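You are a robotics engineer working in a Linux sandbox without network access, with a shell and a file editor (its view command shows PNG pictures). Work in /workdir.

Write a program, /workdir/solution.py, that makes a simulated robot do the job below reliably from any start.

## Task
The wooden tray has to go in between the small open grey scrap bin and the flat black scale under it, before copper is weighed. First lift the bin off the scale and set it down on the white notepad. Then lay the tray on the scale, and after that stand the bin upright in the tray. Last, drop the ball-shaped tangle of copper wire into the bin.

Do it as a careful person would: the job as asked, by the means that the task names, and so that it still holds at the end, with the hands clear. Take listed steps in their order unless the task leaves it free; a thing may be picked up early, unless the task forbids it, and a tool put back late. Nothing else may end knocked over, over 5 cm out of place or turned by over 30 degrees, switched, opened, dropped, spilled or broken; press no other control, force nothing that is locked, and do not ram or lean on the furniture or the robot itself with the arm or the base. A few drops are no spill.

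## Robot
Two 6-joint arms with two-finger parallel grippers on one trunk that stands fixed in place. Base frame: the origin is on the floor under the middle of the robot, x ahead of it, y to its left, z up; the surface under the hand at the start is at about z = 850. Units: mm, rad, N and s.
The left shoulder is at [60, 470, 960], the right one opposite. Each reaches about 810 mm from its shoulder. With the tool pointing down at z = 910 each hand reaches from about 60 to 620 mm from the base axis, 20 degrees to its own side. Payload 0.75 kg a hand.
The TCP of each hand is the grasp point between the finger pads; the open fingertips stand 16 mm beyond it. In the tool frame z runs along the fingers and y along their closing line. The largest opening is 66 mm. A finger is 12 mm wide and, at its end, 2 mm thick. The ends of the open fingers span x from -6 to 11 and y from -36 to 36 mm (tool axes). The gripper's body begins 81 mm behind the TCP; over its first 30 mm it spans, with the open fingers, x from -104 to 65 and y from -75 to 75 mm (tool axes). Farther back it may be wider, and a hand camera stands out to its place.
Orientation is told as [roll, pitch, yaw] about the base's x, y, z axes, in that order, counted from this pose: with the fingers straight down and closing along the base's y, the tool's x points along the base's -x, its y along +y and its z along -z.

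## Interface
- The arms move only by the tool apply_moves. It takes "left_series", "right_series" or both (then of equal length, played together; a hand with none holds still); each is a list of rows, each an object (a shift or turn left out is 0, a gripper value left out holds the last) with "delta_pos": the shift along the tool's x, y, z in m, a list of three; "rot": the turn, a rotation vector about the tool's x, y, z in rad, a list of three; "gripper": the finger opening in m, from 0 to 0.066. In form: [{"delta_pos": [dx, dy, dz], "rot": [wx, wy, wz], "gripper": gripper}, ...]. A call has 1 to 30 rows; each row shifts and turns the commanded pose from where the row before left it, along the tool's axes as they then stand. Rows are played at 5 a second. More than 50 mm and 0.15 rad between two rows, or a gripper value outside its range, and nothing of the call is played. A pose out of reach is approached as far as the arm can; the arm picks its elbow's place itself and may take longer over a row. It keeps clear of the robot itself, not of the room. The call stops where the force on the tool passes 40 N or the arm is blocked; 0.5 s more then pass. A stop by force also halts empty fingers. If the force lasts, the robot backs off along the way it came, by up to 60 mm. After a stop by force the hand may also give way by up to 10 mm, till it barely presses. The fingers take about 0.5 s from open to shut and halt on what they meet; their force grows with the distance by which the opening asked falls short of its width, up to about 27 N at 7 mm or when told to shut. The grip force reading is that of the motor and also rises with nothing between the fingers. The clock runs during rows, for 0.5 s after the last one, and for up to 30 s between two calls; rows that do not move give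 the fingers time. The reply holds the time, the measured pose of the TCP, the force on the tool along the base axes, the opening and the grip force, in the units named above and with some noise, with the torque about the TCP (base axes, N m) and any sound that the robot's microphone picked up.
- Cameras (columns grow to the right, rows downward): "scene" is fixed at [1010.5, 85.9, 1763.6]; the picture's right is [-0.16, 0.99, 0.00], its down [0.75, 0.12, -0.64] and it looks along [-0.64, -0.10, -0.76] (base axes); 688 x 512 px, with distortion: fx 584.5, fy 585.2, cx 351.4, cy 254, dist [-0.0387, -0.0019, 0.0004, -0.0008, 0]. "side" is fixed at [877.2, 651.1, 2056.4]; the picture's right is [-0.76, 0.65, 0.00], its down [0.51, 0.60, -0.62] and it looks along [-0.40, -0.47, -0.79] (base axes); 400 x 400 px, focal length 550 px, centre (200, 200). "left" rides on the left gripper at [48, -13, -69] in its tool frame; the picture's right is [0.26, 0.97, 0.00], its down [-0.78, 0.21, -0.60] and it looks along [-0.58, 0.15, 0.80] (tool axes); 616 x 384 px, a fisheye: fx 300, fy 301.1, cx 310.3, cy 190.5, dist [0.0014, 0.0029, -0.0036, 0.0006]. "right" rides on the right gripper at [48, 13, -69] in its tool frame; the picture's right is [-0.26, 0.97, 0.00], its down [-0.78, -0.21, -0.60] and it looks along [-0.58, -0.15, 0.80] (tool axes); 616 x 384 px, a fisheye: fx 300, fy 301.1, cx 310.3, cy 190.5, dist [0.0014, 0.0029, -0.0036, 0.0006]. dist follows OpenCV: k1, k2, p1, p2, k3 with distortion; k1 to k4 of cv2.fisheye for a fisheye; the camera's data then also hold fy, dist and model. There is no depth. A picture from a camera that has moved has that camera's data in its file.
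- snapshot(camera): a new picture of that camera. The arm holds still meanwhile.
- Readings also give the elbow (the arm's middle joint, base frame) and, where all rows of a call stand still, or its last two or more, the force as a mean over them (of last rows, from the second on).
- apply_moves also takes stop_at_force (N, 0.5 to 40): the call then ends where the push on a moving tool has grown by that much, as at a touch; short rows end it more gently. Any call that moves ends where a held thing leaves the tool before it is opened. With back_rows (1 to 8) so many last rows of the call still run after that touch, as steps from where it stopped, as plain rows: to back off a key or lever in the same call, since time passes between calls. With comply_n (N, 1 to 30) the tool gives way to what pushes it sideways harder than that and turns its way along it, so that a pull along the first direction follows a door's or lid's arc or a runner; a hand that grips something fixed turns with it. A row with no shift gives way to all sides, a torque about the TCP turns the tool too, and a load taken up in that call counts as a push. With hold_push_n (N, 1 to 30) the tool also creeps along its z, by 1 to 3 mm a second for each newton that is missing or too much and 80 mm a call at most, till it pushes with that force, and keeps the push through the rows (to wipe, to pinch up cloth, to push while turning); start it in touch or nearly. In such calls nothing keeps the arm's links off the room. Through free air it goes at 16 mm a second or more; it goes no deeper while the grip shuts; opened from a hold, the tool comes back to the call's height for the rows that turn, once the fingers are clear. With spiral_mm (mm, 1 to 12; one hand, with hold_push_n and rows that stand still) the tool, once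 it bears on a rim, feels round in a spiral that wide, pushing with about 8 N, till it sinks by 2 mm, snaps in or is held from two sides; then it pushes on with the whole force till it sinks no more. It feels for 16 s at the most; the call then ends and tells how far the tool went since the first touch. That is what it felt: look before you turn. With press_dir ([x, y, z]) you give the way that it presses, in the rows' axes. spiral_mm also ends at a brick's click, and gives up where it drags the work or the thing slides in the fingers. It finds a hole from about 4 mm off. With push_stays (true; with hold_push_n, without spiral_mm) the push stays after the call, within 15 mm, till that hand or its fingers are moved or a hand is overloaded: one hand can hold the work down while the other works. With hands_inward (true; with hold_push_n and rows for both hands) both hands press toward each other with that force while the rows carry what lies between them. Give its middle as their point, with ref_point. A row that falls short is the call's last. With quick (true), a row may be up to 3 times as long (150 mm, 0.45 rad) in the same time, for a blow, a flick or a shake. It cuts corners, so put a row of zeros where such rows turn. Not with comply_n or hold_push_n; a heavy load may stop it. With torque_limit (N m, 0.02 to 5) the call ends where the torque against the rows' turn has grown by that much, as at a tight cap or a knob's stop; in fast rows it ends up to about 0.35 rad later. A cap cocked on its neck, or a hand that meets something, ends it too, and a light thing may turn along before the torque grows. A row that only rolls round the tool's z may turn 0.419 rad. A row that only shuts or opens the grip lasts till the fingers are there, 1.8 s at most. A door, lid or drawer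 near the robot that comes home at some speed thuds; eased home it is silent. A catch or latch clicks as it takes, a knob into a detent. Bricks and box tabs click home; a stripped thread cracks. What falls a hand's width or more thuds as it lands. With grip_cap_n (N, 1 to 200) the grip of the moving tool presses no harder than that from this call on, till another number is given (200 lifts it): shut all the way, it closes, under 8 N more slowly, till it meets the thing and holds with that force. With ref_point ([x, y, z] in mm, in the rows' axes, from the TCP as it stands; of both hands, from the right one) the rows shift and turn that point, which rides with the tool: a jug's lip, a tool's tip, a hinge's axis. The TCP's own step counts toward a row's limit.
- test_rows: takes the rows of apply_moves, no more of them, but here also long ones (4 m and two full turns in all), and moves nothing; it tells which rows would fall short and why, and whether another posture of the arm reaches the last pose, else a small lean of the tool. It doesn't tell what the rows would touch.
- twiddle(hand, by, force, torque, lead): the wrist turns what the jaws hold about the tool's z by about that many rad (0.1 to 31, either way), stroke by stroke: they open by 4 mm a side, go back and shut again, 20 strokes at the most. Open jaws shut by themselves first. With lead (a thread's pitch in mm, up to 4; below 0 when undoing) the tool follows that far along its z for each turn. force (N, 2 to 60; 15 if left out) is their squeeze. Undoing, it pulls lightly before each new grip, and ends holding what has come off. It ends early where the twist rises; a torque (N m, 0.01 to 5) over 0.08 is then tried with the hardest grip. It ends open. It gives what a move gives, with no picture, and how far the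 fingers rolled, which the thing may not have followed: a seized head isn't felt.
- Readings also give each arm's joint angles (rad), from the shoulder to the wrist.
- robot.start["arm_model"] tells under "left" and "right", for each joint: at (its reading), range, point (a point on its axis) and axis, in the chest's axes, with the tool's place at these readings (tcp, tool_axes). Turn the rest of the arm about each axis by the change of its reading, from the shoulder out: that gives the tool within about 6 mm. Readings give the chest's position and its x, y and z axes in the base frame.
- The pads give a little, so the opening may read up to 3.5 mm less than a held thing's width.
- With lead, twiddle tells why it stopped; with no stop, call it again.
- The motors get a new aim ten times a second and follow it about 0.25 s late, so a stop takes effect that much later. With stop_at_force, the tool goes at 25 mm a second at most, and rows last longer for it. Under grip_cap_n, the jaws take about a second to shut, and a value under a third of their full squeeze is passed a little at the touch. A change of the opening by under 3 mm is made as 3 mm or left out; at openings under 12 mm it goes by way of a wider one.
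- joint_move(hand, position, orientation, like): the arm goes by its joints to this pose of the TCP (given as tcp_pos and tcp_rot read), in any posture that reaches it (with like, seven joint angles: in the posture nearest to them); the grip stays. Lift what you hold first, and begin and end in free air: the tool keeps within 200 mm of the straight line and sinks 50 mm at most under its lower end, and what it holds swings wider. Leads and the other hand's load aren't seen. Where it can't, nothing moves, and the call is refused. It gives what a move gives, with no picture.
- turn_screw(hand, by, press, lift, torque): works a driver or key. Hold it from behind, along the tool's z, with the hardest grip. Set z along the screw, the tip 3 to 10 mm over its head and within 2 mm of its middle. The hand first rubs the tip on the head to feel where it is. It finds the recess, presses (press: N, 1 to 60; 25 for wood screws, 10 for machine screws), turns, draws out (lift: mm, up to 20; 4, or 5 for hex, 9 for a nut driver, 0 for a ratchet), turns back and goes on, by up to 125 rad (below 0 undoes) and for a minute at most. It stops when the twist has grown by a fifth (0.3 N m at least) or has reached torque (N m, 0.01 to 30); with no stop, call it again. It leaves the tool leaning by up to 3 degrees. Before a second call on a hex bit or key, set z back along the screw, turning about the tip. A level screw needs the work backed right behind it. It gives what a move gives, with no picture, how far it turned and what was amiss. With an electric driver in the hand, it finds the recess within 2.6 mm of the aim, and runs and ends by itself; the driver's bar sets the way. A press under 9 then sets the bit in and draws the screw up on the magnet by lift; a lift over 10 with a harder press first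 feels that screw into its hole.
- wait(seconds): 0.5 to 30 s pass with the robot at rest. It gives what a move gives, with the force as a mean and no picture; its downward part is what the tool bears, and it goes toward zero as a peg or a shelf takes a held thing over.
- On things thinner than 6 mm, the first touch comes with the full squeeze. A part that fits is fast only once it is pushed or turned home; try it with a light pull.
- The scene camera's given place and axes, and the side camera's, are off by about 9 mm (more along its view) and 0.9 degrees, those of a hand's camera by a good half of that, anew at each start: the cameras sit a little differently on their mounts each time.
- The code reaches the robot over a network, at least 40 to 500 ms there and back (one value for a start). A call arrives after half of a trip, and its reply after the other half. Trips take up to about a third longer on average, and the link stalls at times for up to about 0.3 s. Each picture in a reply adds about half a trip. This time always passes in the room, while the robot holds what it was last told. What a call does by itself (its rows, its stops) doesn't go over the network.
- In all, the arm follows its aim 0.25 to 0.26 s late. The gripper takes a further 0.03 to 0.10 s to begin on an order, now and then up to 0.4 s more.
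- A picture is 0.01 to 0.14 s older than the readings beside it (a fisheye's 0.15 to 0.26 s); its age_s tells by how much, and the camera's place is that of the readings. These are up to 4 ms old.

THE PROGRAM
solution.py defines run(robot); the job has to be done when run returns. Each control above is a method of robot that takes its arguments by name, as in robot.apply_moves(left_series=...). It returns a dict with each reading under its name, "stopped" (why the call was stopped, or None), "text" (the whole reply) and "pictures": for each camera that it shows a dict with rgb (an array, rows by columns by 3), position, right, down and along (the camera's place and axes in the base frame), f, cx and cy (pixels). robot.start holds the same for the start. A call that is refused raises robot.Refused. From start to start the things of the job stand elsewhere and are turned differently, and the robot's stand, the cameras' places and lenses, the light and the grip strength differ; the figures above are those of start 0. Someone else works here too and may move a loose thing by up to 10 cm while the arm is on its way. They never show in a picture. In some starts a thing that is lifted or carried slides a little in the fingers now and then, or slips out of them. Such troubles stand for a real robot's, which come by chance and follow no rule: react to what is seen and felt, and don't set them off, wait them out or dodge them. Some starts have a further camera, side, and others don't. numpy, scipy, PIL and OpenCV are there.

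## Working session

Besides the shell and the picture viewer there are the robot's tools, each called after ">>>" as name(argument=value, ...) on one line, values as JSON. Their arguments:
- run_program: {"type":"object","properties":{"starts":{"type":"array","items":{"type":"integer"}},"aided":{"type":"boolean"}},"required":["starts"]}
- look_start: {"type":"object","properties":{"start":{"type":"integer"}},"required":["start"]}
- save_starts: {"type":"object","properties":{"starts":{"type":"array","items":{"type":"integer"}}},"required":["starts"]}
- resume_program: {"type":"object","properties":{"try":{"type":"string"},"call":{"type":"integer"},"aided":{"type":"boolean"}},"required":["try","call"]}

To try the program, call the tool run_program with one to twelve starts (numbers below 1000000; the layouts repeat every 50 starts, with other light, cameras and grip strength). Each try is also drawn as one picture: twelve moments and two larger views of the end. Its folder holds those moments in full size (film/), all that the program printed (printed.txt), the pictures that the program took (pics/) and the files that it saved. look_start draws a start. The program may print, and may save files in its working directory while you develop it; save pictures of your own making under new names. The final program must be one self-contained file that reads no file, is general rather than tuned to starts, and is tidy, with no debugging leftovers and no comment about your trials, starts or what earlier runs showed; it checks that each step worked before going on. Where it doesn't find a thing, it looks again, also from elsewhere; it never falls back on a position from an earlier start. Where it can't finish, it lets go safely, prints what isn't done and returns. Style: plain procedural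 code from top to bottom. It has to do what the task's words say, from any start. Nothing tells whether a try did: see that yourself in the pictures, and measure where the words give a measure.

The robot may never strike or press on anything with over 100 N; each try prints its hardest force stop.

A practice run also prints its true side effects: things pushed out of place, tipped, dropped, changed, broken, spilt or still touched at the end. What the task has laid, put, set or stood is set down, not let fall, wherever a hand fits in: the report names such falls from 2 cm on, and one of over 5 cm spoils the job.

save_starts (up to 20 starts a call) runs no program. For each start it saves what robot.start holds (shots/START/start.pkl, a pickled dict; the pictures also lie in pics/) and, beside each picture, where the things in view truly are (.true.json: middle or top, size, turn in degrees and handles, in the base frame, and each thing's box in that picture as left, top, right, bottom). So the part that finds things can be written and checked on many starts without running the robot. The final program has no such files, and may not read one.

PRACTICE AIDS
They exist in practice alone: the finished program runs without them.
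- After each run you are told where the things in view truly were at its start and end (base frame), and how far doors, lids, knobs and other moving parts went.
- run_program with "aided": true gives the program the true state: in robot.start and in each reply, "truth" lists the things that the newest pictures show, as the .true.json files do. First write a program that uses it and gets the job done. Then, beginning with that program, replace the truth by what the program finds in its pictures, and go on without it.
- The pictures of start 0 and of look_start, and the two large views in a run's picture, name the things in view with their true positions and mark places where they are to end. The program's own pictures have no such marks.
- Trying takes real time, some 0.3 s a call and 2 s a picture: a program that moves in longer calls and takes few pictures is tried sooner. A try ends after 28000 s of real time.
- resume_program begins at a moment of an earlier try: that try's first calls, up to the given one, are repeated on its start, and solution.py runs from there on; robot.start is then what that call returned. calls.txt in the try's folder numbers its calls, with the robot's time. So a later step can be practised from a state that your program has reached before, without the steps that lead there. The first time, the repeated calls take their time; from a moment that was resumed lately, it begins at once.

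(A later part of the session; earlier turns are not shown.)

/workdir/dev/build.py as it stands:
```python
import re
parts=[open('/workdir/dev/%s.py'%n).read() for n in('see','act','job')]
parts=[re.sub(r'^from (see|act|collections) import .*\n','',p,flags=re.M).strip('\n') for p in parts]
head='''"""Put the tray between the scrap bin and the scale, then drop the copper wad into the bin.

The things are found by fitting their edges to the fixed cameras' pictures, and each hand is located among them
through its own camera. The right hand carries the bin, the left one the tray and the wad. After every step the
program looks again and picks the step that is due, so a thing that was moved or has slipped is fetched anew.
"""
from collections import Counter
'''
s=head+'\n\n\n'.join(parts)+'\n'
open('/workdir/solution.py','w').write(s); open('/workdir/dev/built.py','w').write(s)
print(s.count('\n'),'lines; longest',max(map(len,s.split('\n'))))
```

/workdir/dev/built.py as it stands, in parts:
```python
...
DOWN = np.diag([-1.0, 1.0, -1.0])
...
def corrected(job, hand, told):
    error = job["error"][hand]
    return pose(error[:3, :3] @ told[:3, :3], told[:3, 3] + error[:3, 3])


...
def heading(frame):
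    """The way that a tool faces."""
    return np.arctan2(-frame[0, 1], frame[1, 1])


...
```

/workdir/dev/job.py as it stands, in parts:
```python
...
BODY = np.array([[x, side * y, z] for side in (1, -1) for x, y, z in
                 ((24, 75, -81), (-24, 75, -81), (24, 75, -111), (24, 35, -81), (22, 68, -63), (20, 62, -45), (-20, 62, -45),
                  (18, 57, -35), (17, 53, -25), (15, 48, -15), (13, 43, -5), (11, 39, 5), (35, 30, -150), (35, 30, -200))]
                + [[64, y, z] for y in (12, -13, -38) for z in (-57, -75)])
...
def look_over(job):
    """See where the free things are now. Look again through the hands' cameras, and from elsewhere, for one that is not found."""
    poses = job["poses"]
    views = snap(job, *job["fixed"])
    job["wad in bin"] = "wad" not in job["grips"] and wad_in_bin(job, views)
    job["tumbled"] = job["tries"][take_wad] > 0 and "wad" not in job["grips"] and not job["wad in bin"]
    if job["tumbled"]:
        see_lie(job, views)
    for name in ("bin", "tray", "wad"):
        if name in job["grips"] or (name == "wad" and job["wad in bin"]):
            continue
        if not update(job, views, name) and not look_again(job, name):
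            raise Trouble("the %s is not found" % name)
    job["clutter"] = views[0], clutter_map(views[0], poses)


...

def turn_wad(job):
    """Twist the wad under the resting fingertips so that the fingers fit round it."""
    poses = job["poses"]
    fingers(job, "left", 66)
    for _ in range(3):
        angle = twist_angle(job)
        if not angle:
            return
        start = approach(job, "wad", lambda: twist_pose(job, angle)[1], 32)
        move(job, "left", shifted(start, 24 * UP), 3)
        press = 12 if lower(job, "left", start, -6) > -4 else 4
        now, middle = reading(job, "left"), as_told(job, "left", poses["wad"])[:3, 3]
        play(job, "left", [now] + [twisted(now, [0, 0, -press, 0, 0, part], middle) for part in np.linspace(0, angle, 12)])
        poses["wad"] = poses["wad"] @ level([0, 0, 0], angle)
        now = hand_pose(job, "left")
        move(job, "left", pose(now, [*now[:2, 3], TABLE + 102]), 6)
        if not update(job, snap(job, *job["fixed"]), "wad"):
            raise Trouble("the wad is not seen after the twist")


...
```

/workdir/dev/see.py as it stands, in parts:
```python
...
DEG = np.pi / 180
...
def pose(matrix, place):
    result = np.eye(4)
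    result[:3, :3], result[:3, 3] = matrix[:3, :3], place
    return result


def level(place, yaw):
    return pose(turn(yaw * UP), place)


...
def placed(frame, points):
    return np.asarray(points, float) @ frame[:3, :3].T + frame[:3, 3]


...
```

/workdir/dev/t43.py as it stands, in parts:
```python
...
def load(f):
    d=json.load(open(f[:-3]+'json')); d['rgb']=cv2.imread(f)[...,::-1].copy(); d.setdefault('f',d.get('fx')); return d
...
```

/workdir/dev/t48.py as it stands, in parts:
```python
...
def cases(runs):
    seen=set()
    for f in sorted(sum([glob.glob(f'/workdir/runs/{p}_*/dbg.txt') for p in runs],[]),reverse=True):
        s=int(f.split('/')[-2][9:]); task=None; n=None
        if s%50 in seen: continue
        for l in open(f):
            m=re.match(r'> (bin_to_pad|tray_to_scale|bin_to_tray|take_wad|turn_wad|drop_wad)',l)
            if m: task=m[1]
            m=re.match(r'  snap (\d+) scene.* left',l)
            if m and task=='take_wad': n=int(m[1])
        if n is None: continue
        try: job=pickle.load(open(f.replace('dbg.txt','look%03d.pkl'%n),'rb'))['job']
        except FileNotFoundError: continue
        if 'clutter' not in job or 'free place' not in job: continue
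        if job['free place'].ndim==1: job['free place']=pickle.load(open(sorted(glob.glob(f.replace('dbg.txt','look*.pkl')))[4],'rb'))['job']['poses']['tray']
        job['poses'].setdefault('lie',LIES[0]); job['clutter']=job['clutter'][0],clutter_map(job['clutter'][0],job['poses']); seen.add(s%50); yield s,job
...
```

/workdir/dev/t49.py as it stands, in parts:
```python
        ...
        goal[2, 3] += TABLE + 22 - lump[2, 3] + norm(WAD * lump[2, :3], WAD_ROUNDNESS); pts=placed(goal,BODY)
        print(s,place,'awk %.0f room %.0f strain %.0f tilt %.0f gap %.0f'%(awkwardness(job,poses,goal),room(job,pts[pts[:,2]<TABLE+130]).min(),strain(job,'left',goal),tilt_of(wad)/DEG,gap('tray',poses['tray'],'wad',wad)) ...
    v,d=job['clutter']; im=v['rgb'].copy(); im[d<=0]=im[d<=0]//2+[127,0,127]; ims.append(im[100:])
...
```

View /workdir/dev/a.jpg

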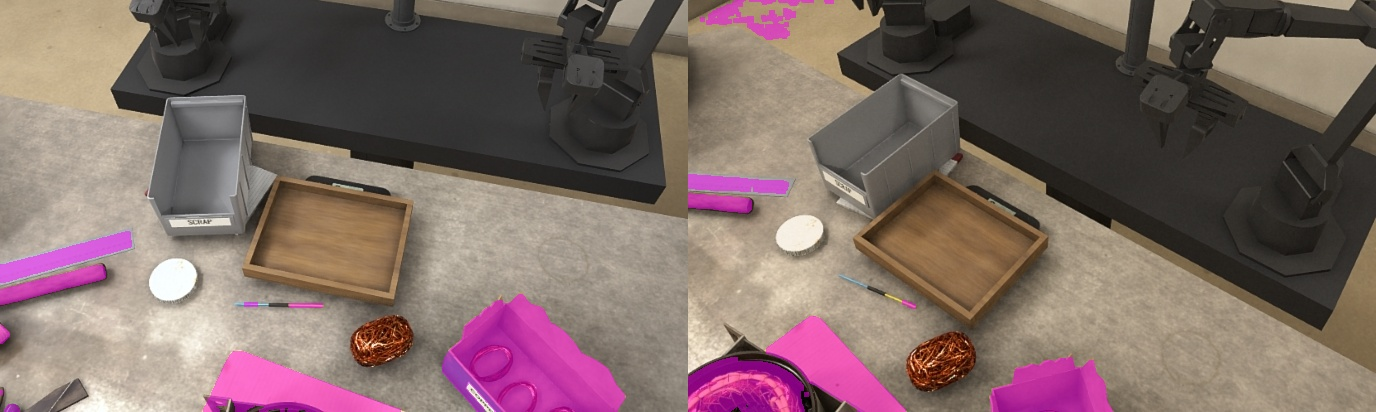

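```bash
cd /workdir/dev; python3 t48.py 2>&1 | paste - - 
```

```text
1 [622.  88.] [439. 185.] g0 38 min 38 st 4	2 [650. 153.] [428. 272.] g0 38 min 38 st 14
3 [583. 138.] [446. 204.] g0 56 min 56 st 0	4 [647. 116.] [419. 203.] g0 20 min 20 st 0
5 [577. 172.] [412. 239.] g0 60 min 60 st 0	6 [627. 141.] [462. 220.] g0 31 min 31 st 0
7 [559.  89.] [419. 153.] g0 58 min 58 st 0	8 [639. 168.] [423. 274.] g0 35 min 35 st 0
9 [359. 254.] [431. 232.] g0 145 min 92 st 0	10 [607. 178.] [414. 283.] g0 66 min 64 st 1
11 [612.  91.] [476. 176.] g0 37 min 37 st 6	12 [609. 186.] [468. 241.] g0 48 min 48 st 0
13 [614. 114.] [456. 252.] g0 42 min 41 st 0	14 [612.  65.] [389. 160.] g0 55 min 52 st 18
16 [701. 183.] [516. 283.] g0 30 min 30 st 13	17 [644.  79.] [403. 227.] g0 47 min 31 st 16
18 [672. 173.] [474. 329.] g0 58 min 52 st 0	20 [625. 112.] [410. 228.] g0 28 min 28 st 0
22 [621. 154.] [439. 224.] g0 27 min 25 st 0	25 [660. 190.] [415. 277.] g0 36 min 36 st 9
26 [670. 152.] [502. 254.] g0 47 min 47 st 0	27 [651. 191.] [447. 271.] g0 51 min 51 st 0
28 [610. 117.] [446. 203.] g0 62 min 62 st 0	29 [635. 155.] [424. 256.] g0 44 min 44 st 0
30 [634.  91.] [412. 223.] g0 41 min 41 st 2	31 [594. 142.] [421. 231.] g0 37 min 37 st 0
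32 [671. 188.] [487. 269.] g0 34 min 34 st 2	33 [614. 135.] [445. 219.] g0 57 min 57 st 0
34 [638.  93.] [436. 211.] g0 34 min 34 st 5	35 [611.  79.] [390. 153.] g0 49 min 49 st 7
36 [581. 142.] [462. 237.] g0 63 min 57 st 1	37 [650.  94.] [518. 167.] g0 42 min 42 st 13
38 [626. 131.] [420. 224.] g0 32 min 32 st 9	39 [631. 183.] [434. 273.] g0 34 min 34 st 7
```

```bash
cd /workdir/dev; cat > t50.py <<'E'
"""true-ish 3D clearance of the hand from the carton in the logged low poses"""
import sys,pickle,glob,re,numpy as np
from job import *
np.set_printoptions(precision=0,suppress=True,linewidth=200)
CF=level([234,364,0],51*DEG)
def gap3(job,pts):
    q=placed(inv(job['poses']['scale']@CF),pts); b=np.column_stack([np.abs(q[:,:2])-[122,70],q[:,2]-125]); d=norm(np.maximum(b,0),axis=1)+np.minimum(b.max(1),0); return d.min(),d.argmin(),q[d.argmin()]
out=[]
for f in sorted(sum([glob.glob(f'/workdir/runs/{p}_*/dbg.txt') for p in sys.argv[1:]],[])):
    if '043' in f: continue
    task=None; job=None; best={}; moved=''
    for l in open(f):
        m=re.match(r'> (bin_to_pad|tray_to_scale|bin_to_tray|take_wad|turn_wad|drop_wad)',l)
        if m: task=m[1]
        if l.startswith('* moved green'): moved+=task+l[26:].strip()
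        m=re.match(r'  snap (\d+) scene.* left',l)
        if m and task in('turn_wad','take_wad'): job=pickle.load(open(f.replace('dbg.txt','look%03d.pkl'%int(m[1])),'rb'))['job']
        m=re.match(r'  #(\d+) t\S+ l n\d+ \[(.*?)\] \[(.*?)\]',l)
        if m and job and task in('turn_wad','take_wad'):
            T=corrected(job,'left',pose(Rotation.from_euler('xyz',np.array(m[3].split(),float)*DEG).as_matrix()@DOWN,np.array(m[2].split(),float)))
            g=gap3(job,placed(T,BODY))
            if task not in best or g[0]<best[task][0][0]: best[task]=(g,m[1],T)
    for t,(g,n,T) in best.items():
        if g[0]<22 or t in moved: print(f[14:-8],t,'#'+n,'gap %.0f'%g[0],BODY[g[1]],g[2],T[:3,3],'%.0f'%(heading(T)/DEG),moved)
E
python3 t50.py 033 034 035 036 039 041 042 049
```

```text
035_start52 take_wad #348 gap 10 [ 24  75 -81] [-132.  -73.  122.] [670. 154. 919.] -29 take_wad[3. 2. 0.]
039_start104 turn_wad #110 gap 10 [-24  75 -81] [-132.  -30.  126.] [645. 114. 917.] -15 
039_start104 take_wad #216 gap 9 [-20  62 -45] [-131.  -63.   94.] [648. 117. 902.] -11 
039_start106 take_wad #173 gap 15 [-24  75 -81] [-137.  -37.  120.] [629. 142. 895.] -21 
039_start122 take_wad #165 gap 21 [-20  62 -45] [-143.  -25.  116.] [624. 157. 922.] -4 
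039_start131 take_wad #265 gap 16 [ 24  75 -81] [-137.   -3.  129.] [599. 145. 926.] -37 
039_start132 turn_wad #88 gap 21 [ 24  75 -81] [-143.  -24.  105.] [677. 174. 935.] -31 
039_start132 take_wad #217 gap 18 [-24  75 -81] [-140.  -30.  117.] [671. 193. 897.] -19 
041_start131 turn_wad #93 gap 21 [ 24  75 -81] [-143.   19.  125.] [597. 151. 936.] -30 
041_start131 take_wad #205 gap 17 [ 24  75 -81] [-139.   -4.  123.] [598. 144. 919.] -37 
041_start164 turn_wad #171 gap -5 [ 24  75 -81] [-117.  -52.  105.] [618.  74. 905.] -52 turn_wad[6. 4. 0.]
041_start187 turn_wad #95 gap 21 [ 24  75 -81] [-143.   12.  101.] [664.  97. 932.] -33 
042_start187 turn_wad #94 gap 21 [ 24  75 -81] [-143.   13.  100.] [664.  98. 930.] -33 
042_start187 take_wad #209 gap 19 [-24  75 -81] [-141.  -11.  116.] [650. 100. 900.] -38 
049_start320 take_wad #205 gap 6 [ 17  53 -25] [-128.   67.  113.] [538. 231. 958.] -25 take_wad[-3. 12.  0.]
```

```bash
cd /workdir; python3 dev/build.py; python3 -c "import solution"
```

```text
1331 lines; longest 137
```

>>> run_program(starts=[320,358,360,370,352,354,377,382,387,368])

```text
start 320: the program ran to its end; ended at 471 s after 310 calls; force stops 0; side effects: none; picture: runs/050_start320/film.png
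truly, at the start (base frame, mm): parts bin middle [460.0, -10.0, 931.0], turned 90.0 degrees; notepad middle [390.0, -271.0, 854.0], turned 168.0 degrees; wooden tray middle [380.0, 321.0, 865.0], turned -99.0 degrees; kitchen scale pan top [458.0, -10.0, 868.0], turned -90.0 degrees; wooden tray top [380.0, 321.0, 858.0], turned -99.0 degrees; tangled copper wad middle [639.0, 115.0, 886.0], turned 1.0 degrees; parts bin top [460.0, -10.0, 873.0], turned 90.0 degrees; kitchen scale middle [440.0, -10.0, 859.0], turned -90.0 degrees; steel rule middle [624.0, -514.0, 851.0], turned 122.0 degrees
truly, at the end (base frame, mm): parts bin middle [466.0, -15.0, 938.0], turned 179.0 degrees; notepad middle [390.0, -271.0, 854.0], turned 168.0 degrees; wooden tray middle [467.0, -13.0, 883.0], turned -90.0 degrees; kitchen scale pan top [458.0, -10.0, 868.0], turned -90.0 degrees; wooden tray top [467.0, -13.0, 876.0], turned -90.0 degrees; tangled copper wad middle [458.0, 25.0, 916.0], turned 12.0 degrees; parts bin top [466.0, -15.0, 880.0], turned 179.0 degrees; kitchen scale tare button middle [354.0, -65.0, 869.0], slid to -0.0 (shut 0.0, open 2.0); varnish tin lid middle [600.0, -260.0, 857.0], turned 90.0 degrees; copper wire hank middle [622.0, 290.0, 858.0], turned 42.0 degrees; kitchen scale middle [440.0, -10.0, 859.0], turned -90.0 degrees; green scrap carton middle [674.0, 354.0, 915.0], turned 51.0 degrees
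truly, parts that move: kitchen scale tare button slides from 0 (shut) to 2 (open) mm: -0 at the start, -0 to -0 on the way, -0 at the end; small red pliers handle turns from 0 (shut) to 32 (open) degrees: 0 at the start, 0 to 0 on the way, 0 at the end
The job is done.

start 358: the program ran to its end; ended at 534 s after 307 calls; force stops 0; side effects: none; picture: runs/050_start358/film.png
truly, at the start (base frame, mm): parts bin middle [460.0, 40.0, 931.0], turned 90.0 degrees; notepad middle [394.0, -165.0, 854.0], turned 101.0 degrees; wooden tray middle [389.0, 364.0, 865.0], turned 75.0 degrees; kitchen scale pan top [458.0, 40.0, 868.0], turned -90.0 degrees; wooden tray top [389.0, 364.0, 858.0], turned 75.0 degrees; tangled copper wad middle [640.0, 161.0, 886.0], turned 19.0 degrees; parts bin top [460.0, 40.0, 873.0], turned 90.0 degrees; kitchen scale middle [440.0, 40.0, 859.0], turned -90.0 degrees; steel rule middle [624.0, -464.0, 851.0], turned 122.0 degrees
truly, at the end (base frame, mm): parts bin middle [465.0, 24.0, 938.0], turned -179.0 degrees; notepad middle [394.0, -165.0, 854.0], turned 101.0 degrees; wooden tray middle [467.0, 24.0, 883.0], turned 90.0 degrees; tangled copper wad middle [431.0, 98.0, 930.0], turned 39.0 degrees; kitchen scale tare button middle [354.0, -15.0, 869.0], slid to -0.0 (shut 0.0, open 2.0); kitchen scale middle [440.0, 40.0, 859.0], turned -90.0 degrees; varnish tin lid middle [600.0, -210.0, 857.0], turned 90.0 degrees; copper wire hank middle [622.0, 340.0, 858.0], turned 42.0 degrees
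truly, parts that move: kitchen scale tare button slides from 0 (shut) to 2 (open) mm: -0 at the start, -0 to -0 on the way, -0 at the end; small red pliers handle turns from 0 (shut) to 32 (open) degrees: 0 at the start, 0 to 0 on the way, 0 at the end
The job is done.

start 360: the program ran to its end; ended at 465 s after 311 calls; force stops 0; side effects: none; picture: runs/050_start360/film.png
truly, at the start (base frame, mm): parts bin middle [460.0, 40.0, 931.0], turned 90.0 degrees; notepad middle [341.0, -243.0, 854.0], turned -157.0 degrees; wooden tray middle [383.0, 373.0, 865.0], turned 74.0 degrees; kitchen scale pan top [458.0, 40.0, 868.0], turned -90.0 degrees; wooden tray top [383.0, 373.0, 858.0], turned 73.0 degrees; tangled copper wad middle [604.0, 176.0, 886.0], turned 83.0 degrees; parts bin top [460.0, 40.0, 873.0], turned 90.0 degrees; kitchen scale middle [440.0, 40.0, 859.0], turned -90.0 degrees; steel rule middle [624.0, -464.0, 851.0], turned 122.0 degrees
truly, at the end (base frame, mm): parts bin middle [470.0, 11.0, 938.0], turned 0.0 degrees; notepad middle [341.0, -243.0, 854.0], turned -157.0 degrees; wooden tray middle [470.0, 13.0, 883.0], turned 90.0 degrees; kitchen scale pan top [458.0, 40.0, 868.0], turned -90.0 degrees; wooden tray top [470.0, 13.0, 876.0], turned 90.0 degrees; tangled copper wad middle [440.0, 82.0, 929.0], turned 49.0 degrees; parts bin top [470.0, 11.0, 880.0], turned 0.0 degrees; kitchen scale tare button middle [354.0, -15.0, 869.0], slid to -0.0 (shut 0.0, open 2.0); kitchen scale middle [440.0, 40.0, 859.0], turned -90.0 degrees; varnish tin lid middle [600.0, -210.0, 857.0], turned 90.0 degrees; copper wire hank middle [622.0, 340.0, 858.0], turned 42.0 degrees
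truly, parts that move: kitchen scale tare button slides from 0 (shut) to 2 (open) mm: -0 at the start, -0 to -0 on the way, -0 at the end; small red pliers handle turns from 0 (shut) to 32 (open) degrees: 0 at the start, 0 to 0 on the way, 0 at the end
Trouble: the right arm stopped in row 1 (right hand): the held thing left the tool; the commanded pose is now the measured one
The job is done.

start 370: the program ran to its end; ended at 452 s after 308 calls; force stops 0; side effects: none; picture: runs/050_start370/film.png
truly, at the start (base frame, mm): parts bin middle [460.0, -10.0, 931.0], turned 90.0 degrees; notepad middle [390.0, -271.0, 854.0], turned 168.0 degrees; wooden tray middle [380.0, 321.0, 865.0], turned -99.0 degrees; kitchen scale pan top [458.0, -10.0, 868.0], turned -90.0 degrees; wooden tray top [380.0, 321.0, 858.0], turned -99.0 degrees; tangled copper wad middle [639.0, 115.0, 886.0], turned 1.0 degrees; parts bin top [460.0, -10.0, 873.0], turned 90.0 degrees; kitchen scale middle [440.0, -10.0, 859.0], turned -90.0 degrees; steel rule middle [624.0, -514.0, 851.0], turned 122.0 degrees
truly, at the end (base frame, mm): parts bin middle [466.0, -33.0, 938.0], turned -180.0 degrees; notepad middle [390.0, -271.0, 854.0], turned 168.0 degrees; wooden tray middle [467.0, -30.0, 883.0], turned -90.0 degrees; tangled copper wad middle [477.0, 1.0, 916.0], turned 20.0 degrees; kitchen scale tare button middle [354.0, -65.0, 869.0], slid to -0.0 (shut 0.0, open 2.0); varnish tin lid middle [600.0, -260.0, 857.0], turned 90.0 degrees; copper wire hank middle [622.0, 290.0, 858.0], turned 42.0 degrees; kitchen scale middle [440.0, -10.0, 859.0], turned -90.0 degrees
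truly, parts that move: kitchen scale tare button slides from 0 (shut) to 2 (open) mm: -0 at the start, -0 to -0 on the way, -0 at the end; small red pliers handle turns from 0 (shut) to 32 (open) degrees: 0 at the start, 0 to 0 on the way, 0 at the end
The job is done.

start 352: the program ran to its end; ended at 418 s after 274 calls; force stops 0; side effects: none; picture: runs/050_start352/film.png
truly, at the start (base frame, mm): parts bin middle [460.0, 40.0, 931.0], turned 90.0 degrees; notepad middle [393.0, -191.0, 854.0], turned -96.0 degrees; wooden tray middle [367.0, 326.0, 865.0], turned 99.0 degrees; kitchen scale pan top [458.0, 40.0, 868.0], turned -90.0 degrees; wooden tray top [367.0, 326.0, 858.0], turned 99.0 degrees; tangled copper wad middle [618.0, 195.0, 886.0], turned 109.0 degrees; parts bin top [460.0, 40.0, 873.0], turned 90.0 degrees; kitchen scale middle [440.0, 40.0, 859.0], turned -90.0 degrees; steel rule middle [624.0, -464.0, 851.0], turned 122.0 degrees
truly, at the end (base frame, mm): parts bin middle [462.0, 38.0, 938.0], turned 180.0 degrees; notepad middle [393.0, -191.0, 854.0], turned -96.0 degrees; wooden tray middle [465.0, 38.0, 883.0], turned 90.0 degrees; kitchen scale pan top [458.0, 40.0, 868.0], turned -90.0 degrees; wooden tray top [465.0, 38.0, 876.0], turned 90.0 degrees; tangled copper wad middle [448.0, 115.0, 916.0], turned 68.0 degrees; parts bin top [462.0, 38.0, 880.0], turned 180.0 degrees; kitchen scale tare button middle [354.0, -15.0, 869.0], slid to -0.0 (shut 0.0, open 2.0); kitchen scale middle [440.0, 40.0, 859.0], turned -90.0 degrees; copper wire hank middle [622.0, 340.0, 858.0], turned 42.0 degrees; varnish tin lid middle [600.0, -210.0, 857.0], turned 90.0 degrees; green scrap carton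 middle [674.0, 404.0, 915.0], turned 51.0 degrees
truly, parts that move: kitchen scale tare button slides from 0 (shut) to 2 (open) mm: 1.1 at the start, -0 to 1.2 on the way, -0 at the end; small red pliers handle turns from 0 (shut) to 32 (open) degrees: 0 at the start, 0 to 0 on the way, 0 at the end
The job is done.

start 354: the program ran to its end; ended at 548 s after 370 calls; force stops 0; side effects: none; picture: runs/050_start354/film.png
truly, at the start (base frame, mm): parts bin middle [460.0, -10.0, 931.0], turned 90.0 degrees; notepad middle [397.0, -291.0, 854.0], turned 179.0 degrees; wooden tray middle [383.0, 255.0, 865.0], turned -175.0 degrees; kitchen scale pan top [458.0, -10.0, 868.0], turned -90.0 degrees; wooden tray top [383.0, 255.0, 858.0], turned -175.0 degrees; tangled copper wad middle [649.0, 138.0, 886.0], turned 6.0 degrees; parts bin top [460.0, -10.0, 873.0], turned 90.0 degrees; kitchen scale middle [440.0, -10.0, 859.0], turned -90.0 degrees; steel rule middle [624.0, -514.0, 851.0], turned 122.0 degrees
truly, at the end (base frame, mm): parts bin middle [465.0, -8.0, 938.0], turned -179.0 degrees; notepad middle [397.0, -291.0, 854.0], turned 179.0 degrees; wooden tray middle [470.0, -9.0, 883.0], turned 90.0 degrees; kitchen scale pan top [458.0, -10.0, 868.0], turned -90.0 degrees; wooden tray top [470.0, -9.0, 876.0], turned 90.0 degrees; tangled copper wad middle [439.0, 60.0, 928.0], turned 51.0 degrees; parts bin top [465.0, -8.0, 880.0], turned -179.0 degrees; kitchen scale tare button middle [354.0, -65.0, 869.0], slid to -0.0 (shut 0.0, open 2.0); varnish tin lid middle [600.0, -260.0, 857.0], turned 90.0 degrees; copper wire hank middle [622.0, 290.0, 858.0], turned 42.0 degrees; kitchen scale middle [440.0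, -10.0, 859.0], turned -90.0 degrees; green scrap carton middle [674.0, 354.0, 915.0], turned 51.0 degrees
truly, parts that move: kitchen scale tare button slides from 0 (shut) to 2 (open) mm: -0 at the start, -0 to -0 on the way, -0 at the end; varnish brush bristles turns from -40 (shut) to 40 (open) degrees: 0.1 at the start, 0.1 to 0.1 on the way, 0.1 at the end; small red pliers handle turns from 0 (shut) to 32 (open) degrees: 0 at the start, 0 to 0 on the way, 0 at the end
Trouble: the left arm stopped in row 4 (left hand): the held thing left the tool; the commanded pose is now the measured one
The job is done.

start 377: the program ran to its end; ended at 366 s after 272 calls; force stops 0; side effects: none; picture: runs/050_start377/film.png
truly, at the start (base frame, mm): parts bin middle [510.0, 40.0, 931.0], turned 90.0 degrees; notepad middle [416.0, -252.0, 854.0], turned -29.0 degrees; wooden tray middle [425.0, 301.0, 865.0], turned -112.0 degrees; kitchen scale pan top [508.0, 40.0, 868.0], turned -90.0 degrees; wooden tray top [425.0, 301.0, 858.0], turned -112.0 degrees; tangled copper wad middle [673.0, 184.0, 886.0], turned -113.0 degrees; parts bin top [510.0, 40.0, 873.0], turned 90.0 degrees; kitchen scale middle [490.0, 40.0, 859.0], turned -90.0 degrees
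truly, at the end (base frame, mm): parts bin middle [516.0, 28.0, 938.0], turned -180.0 degrees; notepad middle [416.0, -252.0, 854.0], turned -29.0 degrees; wooden tray middle [518.0, 27.0, 883.0], turned -90.0 degrees; wooden tray top [518.0, 27.0, 876.0], turned -90.0 degrees; tangled copper wad middle [492.0, 63.0, 910.0], turned 62.0 degrees; parts bin top [516.0, 28.0, 880.0], turned -180.0 degrees; kitchen scale tare button middle [404.0, -15.0, 869.0], slid to -0.0 (shut 0.0, open 2.0); kitchen scale middle [490.0, 40.0, 859.0], turned -90.0 degrees
truly, parts that move: kitchen scale tare button slides from 0 (shut) to 2 (open) mm: 1.1 at the start, -0 to 1.4 on the way, -0 at the end; small red pliers handle turns from 0 (shut) to 32 (open) degrees: 0 at the start, 0 to 0 on the way, 0 at the end
The job is done.

start 382: the program ran to its end; ended at 516 s after 354 calls; force stops 0; side effects: none; picture: runs/050_start382/film.png
truly, at the start (base frame, mm): parts bin middle [510.0, 40.0, 931.0], turned 90.0 degrees; notepad middle [472.0, -187.0, 854.0], turned -180.0 degrees; wooden tray middle [414.0, 313.0, 865.0], turned -178.0 degrees; kitchen scale pan top [508.0, 40.0, 868.0], turned -90.0 degrees; wooden tray top [414.0, 313.0, 858.0], turned -178.0 degrees; tangled copper wad middle [691.0, 169.0, 886.0], turned -22.0 degrees; parts bin top [510.0, 40.0, 873.0], turned 90.0 degrees; kitchen scale middle [490.0, 40.0, 859.0], turned -90.0 degrees
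truly, at the end (base frame, mm): parts bin middle [514.0, 38.0, 938.0], turned -180.0 degrees; notepad middle [472.0, -187.0, 854.0], turned -180.0 degrees; wooden tray middle [516.0, 38.0, 883.0], turned 90.0 degrees; tangled copper wad middle [487.0, 82.0, 910.0], turned 88.0 degrees; kitchen scale tare button middle [404.0, -15.0, 869.0], slid to -0.0 (shut 0.0, open 2.0); kitchen scale middle [490.0, 40.0, 859.0], turned -90.0 degrees
truly, parts that move: kitchen scale tare button slides from 0 (shut) to 2 (open) mm: -0 at the start, -0 to -0 on the way, -0 at the end; small red pliers handle turns from 0 (shut) to 32 (open) degrees: 0 at the start, 0 to 0 on the way, 0 at the end
Trouble: the right arm stopped in row 4 (right hand): the held thing left the tool; the commanded pose is now the measured one
The job is done.

start 387: the program ran to its end; ended at 426 s after 312 calls; force stops 0; side effects: none; picture: runs/050_start387/film.png
truly, at the start (base frame, mm): parts bin middle [510.0, -60.0, 931.0], turned 90.0 degrees; notepad middle [434.0, -301.0, 854.0], turned -7.0 degrees; wooden tray middle [449.0, 236.0, 865.0], turned -85.0 degrees; kitchen scale pan top [508.0, -60.0, 868.0], turned -90.0 degrees; wooden tray top [449.0, 236.0, 858.0], turned -85.0 degrees; tangled copper wad middle [653.0, 86.0, 886.0], turned 174.0 degrees; parts bin top [510.0, -60.0, 873.0], turned 90.0 degrees; kitchen scale middle [490.0, -60.0, 859.0], turned -90.0 degrees
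truly, at the end (base frame, mm): parts bin middle [516.0, -82.0, 938.0], turned 178.0 degrees; notepad middle [434.0, -301.0, 854.0], turned -7.0 degrees; wooden tray middle [516.0, -79.0, 883.0], turned -91.0 degrees; wooden tray top [516.0, -79.0, 876.0], turned -91.0 degrees; tangled copper wad middle [524.0, -38.0, 916.0], turned -154.0 degrees; parts bin top [516.0, -82.0, 880.0], turned 178.0 degrees; kitchen scale tare button middle [404.0, -115.0, 869.0], slid to -0.0 (shut 0.0, open 2.0); kitchen scale middle [490.0, -60.0, 859.0], turned -90.0 degrees
truly, parts that move: kitchen scale tare button slides from 0 (shut) to 2 (open) mm: -0 at the start, -0 to -0 on the way, -0 at the end; small red pliers handle turns from 0 (shut) to 32 (open) degrees: 0 at the start, 0 to 0 on the way, 0 at the end
The job is done.

start 368: the program ran to its end; ended at 386 s after 284 calls; force stops 0; side effects: none; picture: runs/050_start368/film.png
truly, at the start (base frame, mm): parts bin middle [510.0, 40.0, 931.0], turned 90.0 degrees; notepad middle [452.0, -251.0, 854.0], turned 163.0 degrees; wooden tray middle [421.0, 397.0, 865.0], turned -74.0 degrees; kitchen scale pan top [508.0, 40.0, 868.0], turned -90.0 degrees; wooden tray top [421.0, 397.0, 858.0], turned -74.0 degrees; tangled copper wad middle [670.0, 170.0, 886.0], turned 90.0 degrees; parts bin top [510.0, 40.0, 873.0], turned 90.0 degrees; kitchen scale middle [490.0, 40.0, 859.0], turned -90.0 degrees
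truly, at the end (base frame, mm): parts bin middle [511.0, 16.0, 938.0], turned -180.0 degrees; notepad middle [452.0, -251.0, 854.0], turned 163.0 degrees; wooden tray middle [513.0, 16.0, 883.0], turned -90.0 degrees; tangled copper wad middle [510.0, 64.0, 916.0], turned 62.0 degrees; kitchen scale tare button middle [404.0, -15.0, 869.0], slid to -0.0 (shut 0.0, open 2.0); kitchen scale middle [490.0, 40.0, 859.0], turned -90.0 degrees
truly, parts that move: kitchen scale tare button slides from 0 (shut) to 2 (open) mm: -0 at the start, -0 to -0 on the way, -0 at the end; small red pliers handle turns from 0 (shut) to 32 (open) degrees: 0 at the start, 0 to 0 on the way, 0 at the end
The job is done.
```

```bash
cd /workdir; diff solution.py dev/built.py && echo same; wc -l solution.py; ls runs | tail -5
```

```text
same
1331 solution.py
050_start368
050_start370
050_start377
050_start382
050_start387
```

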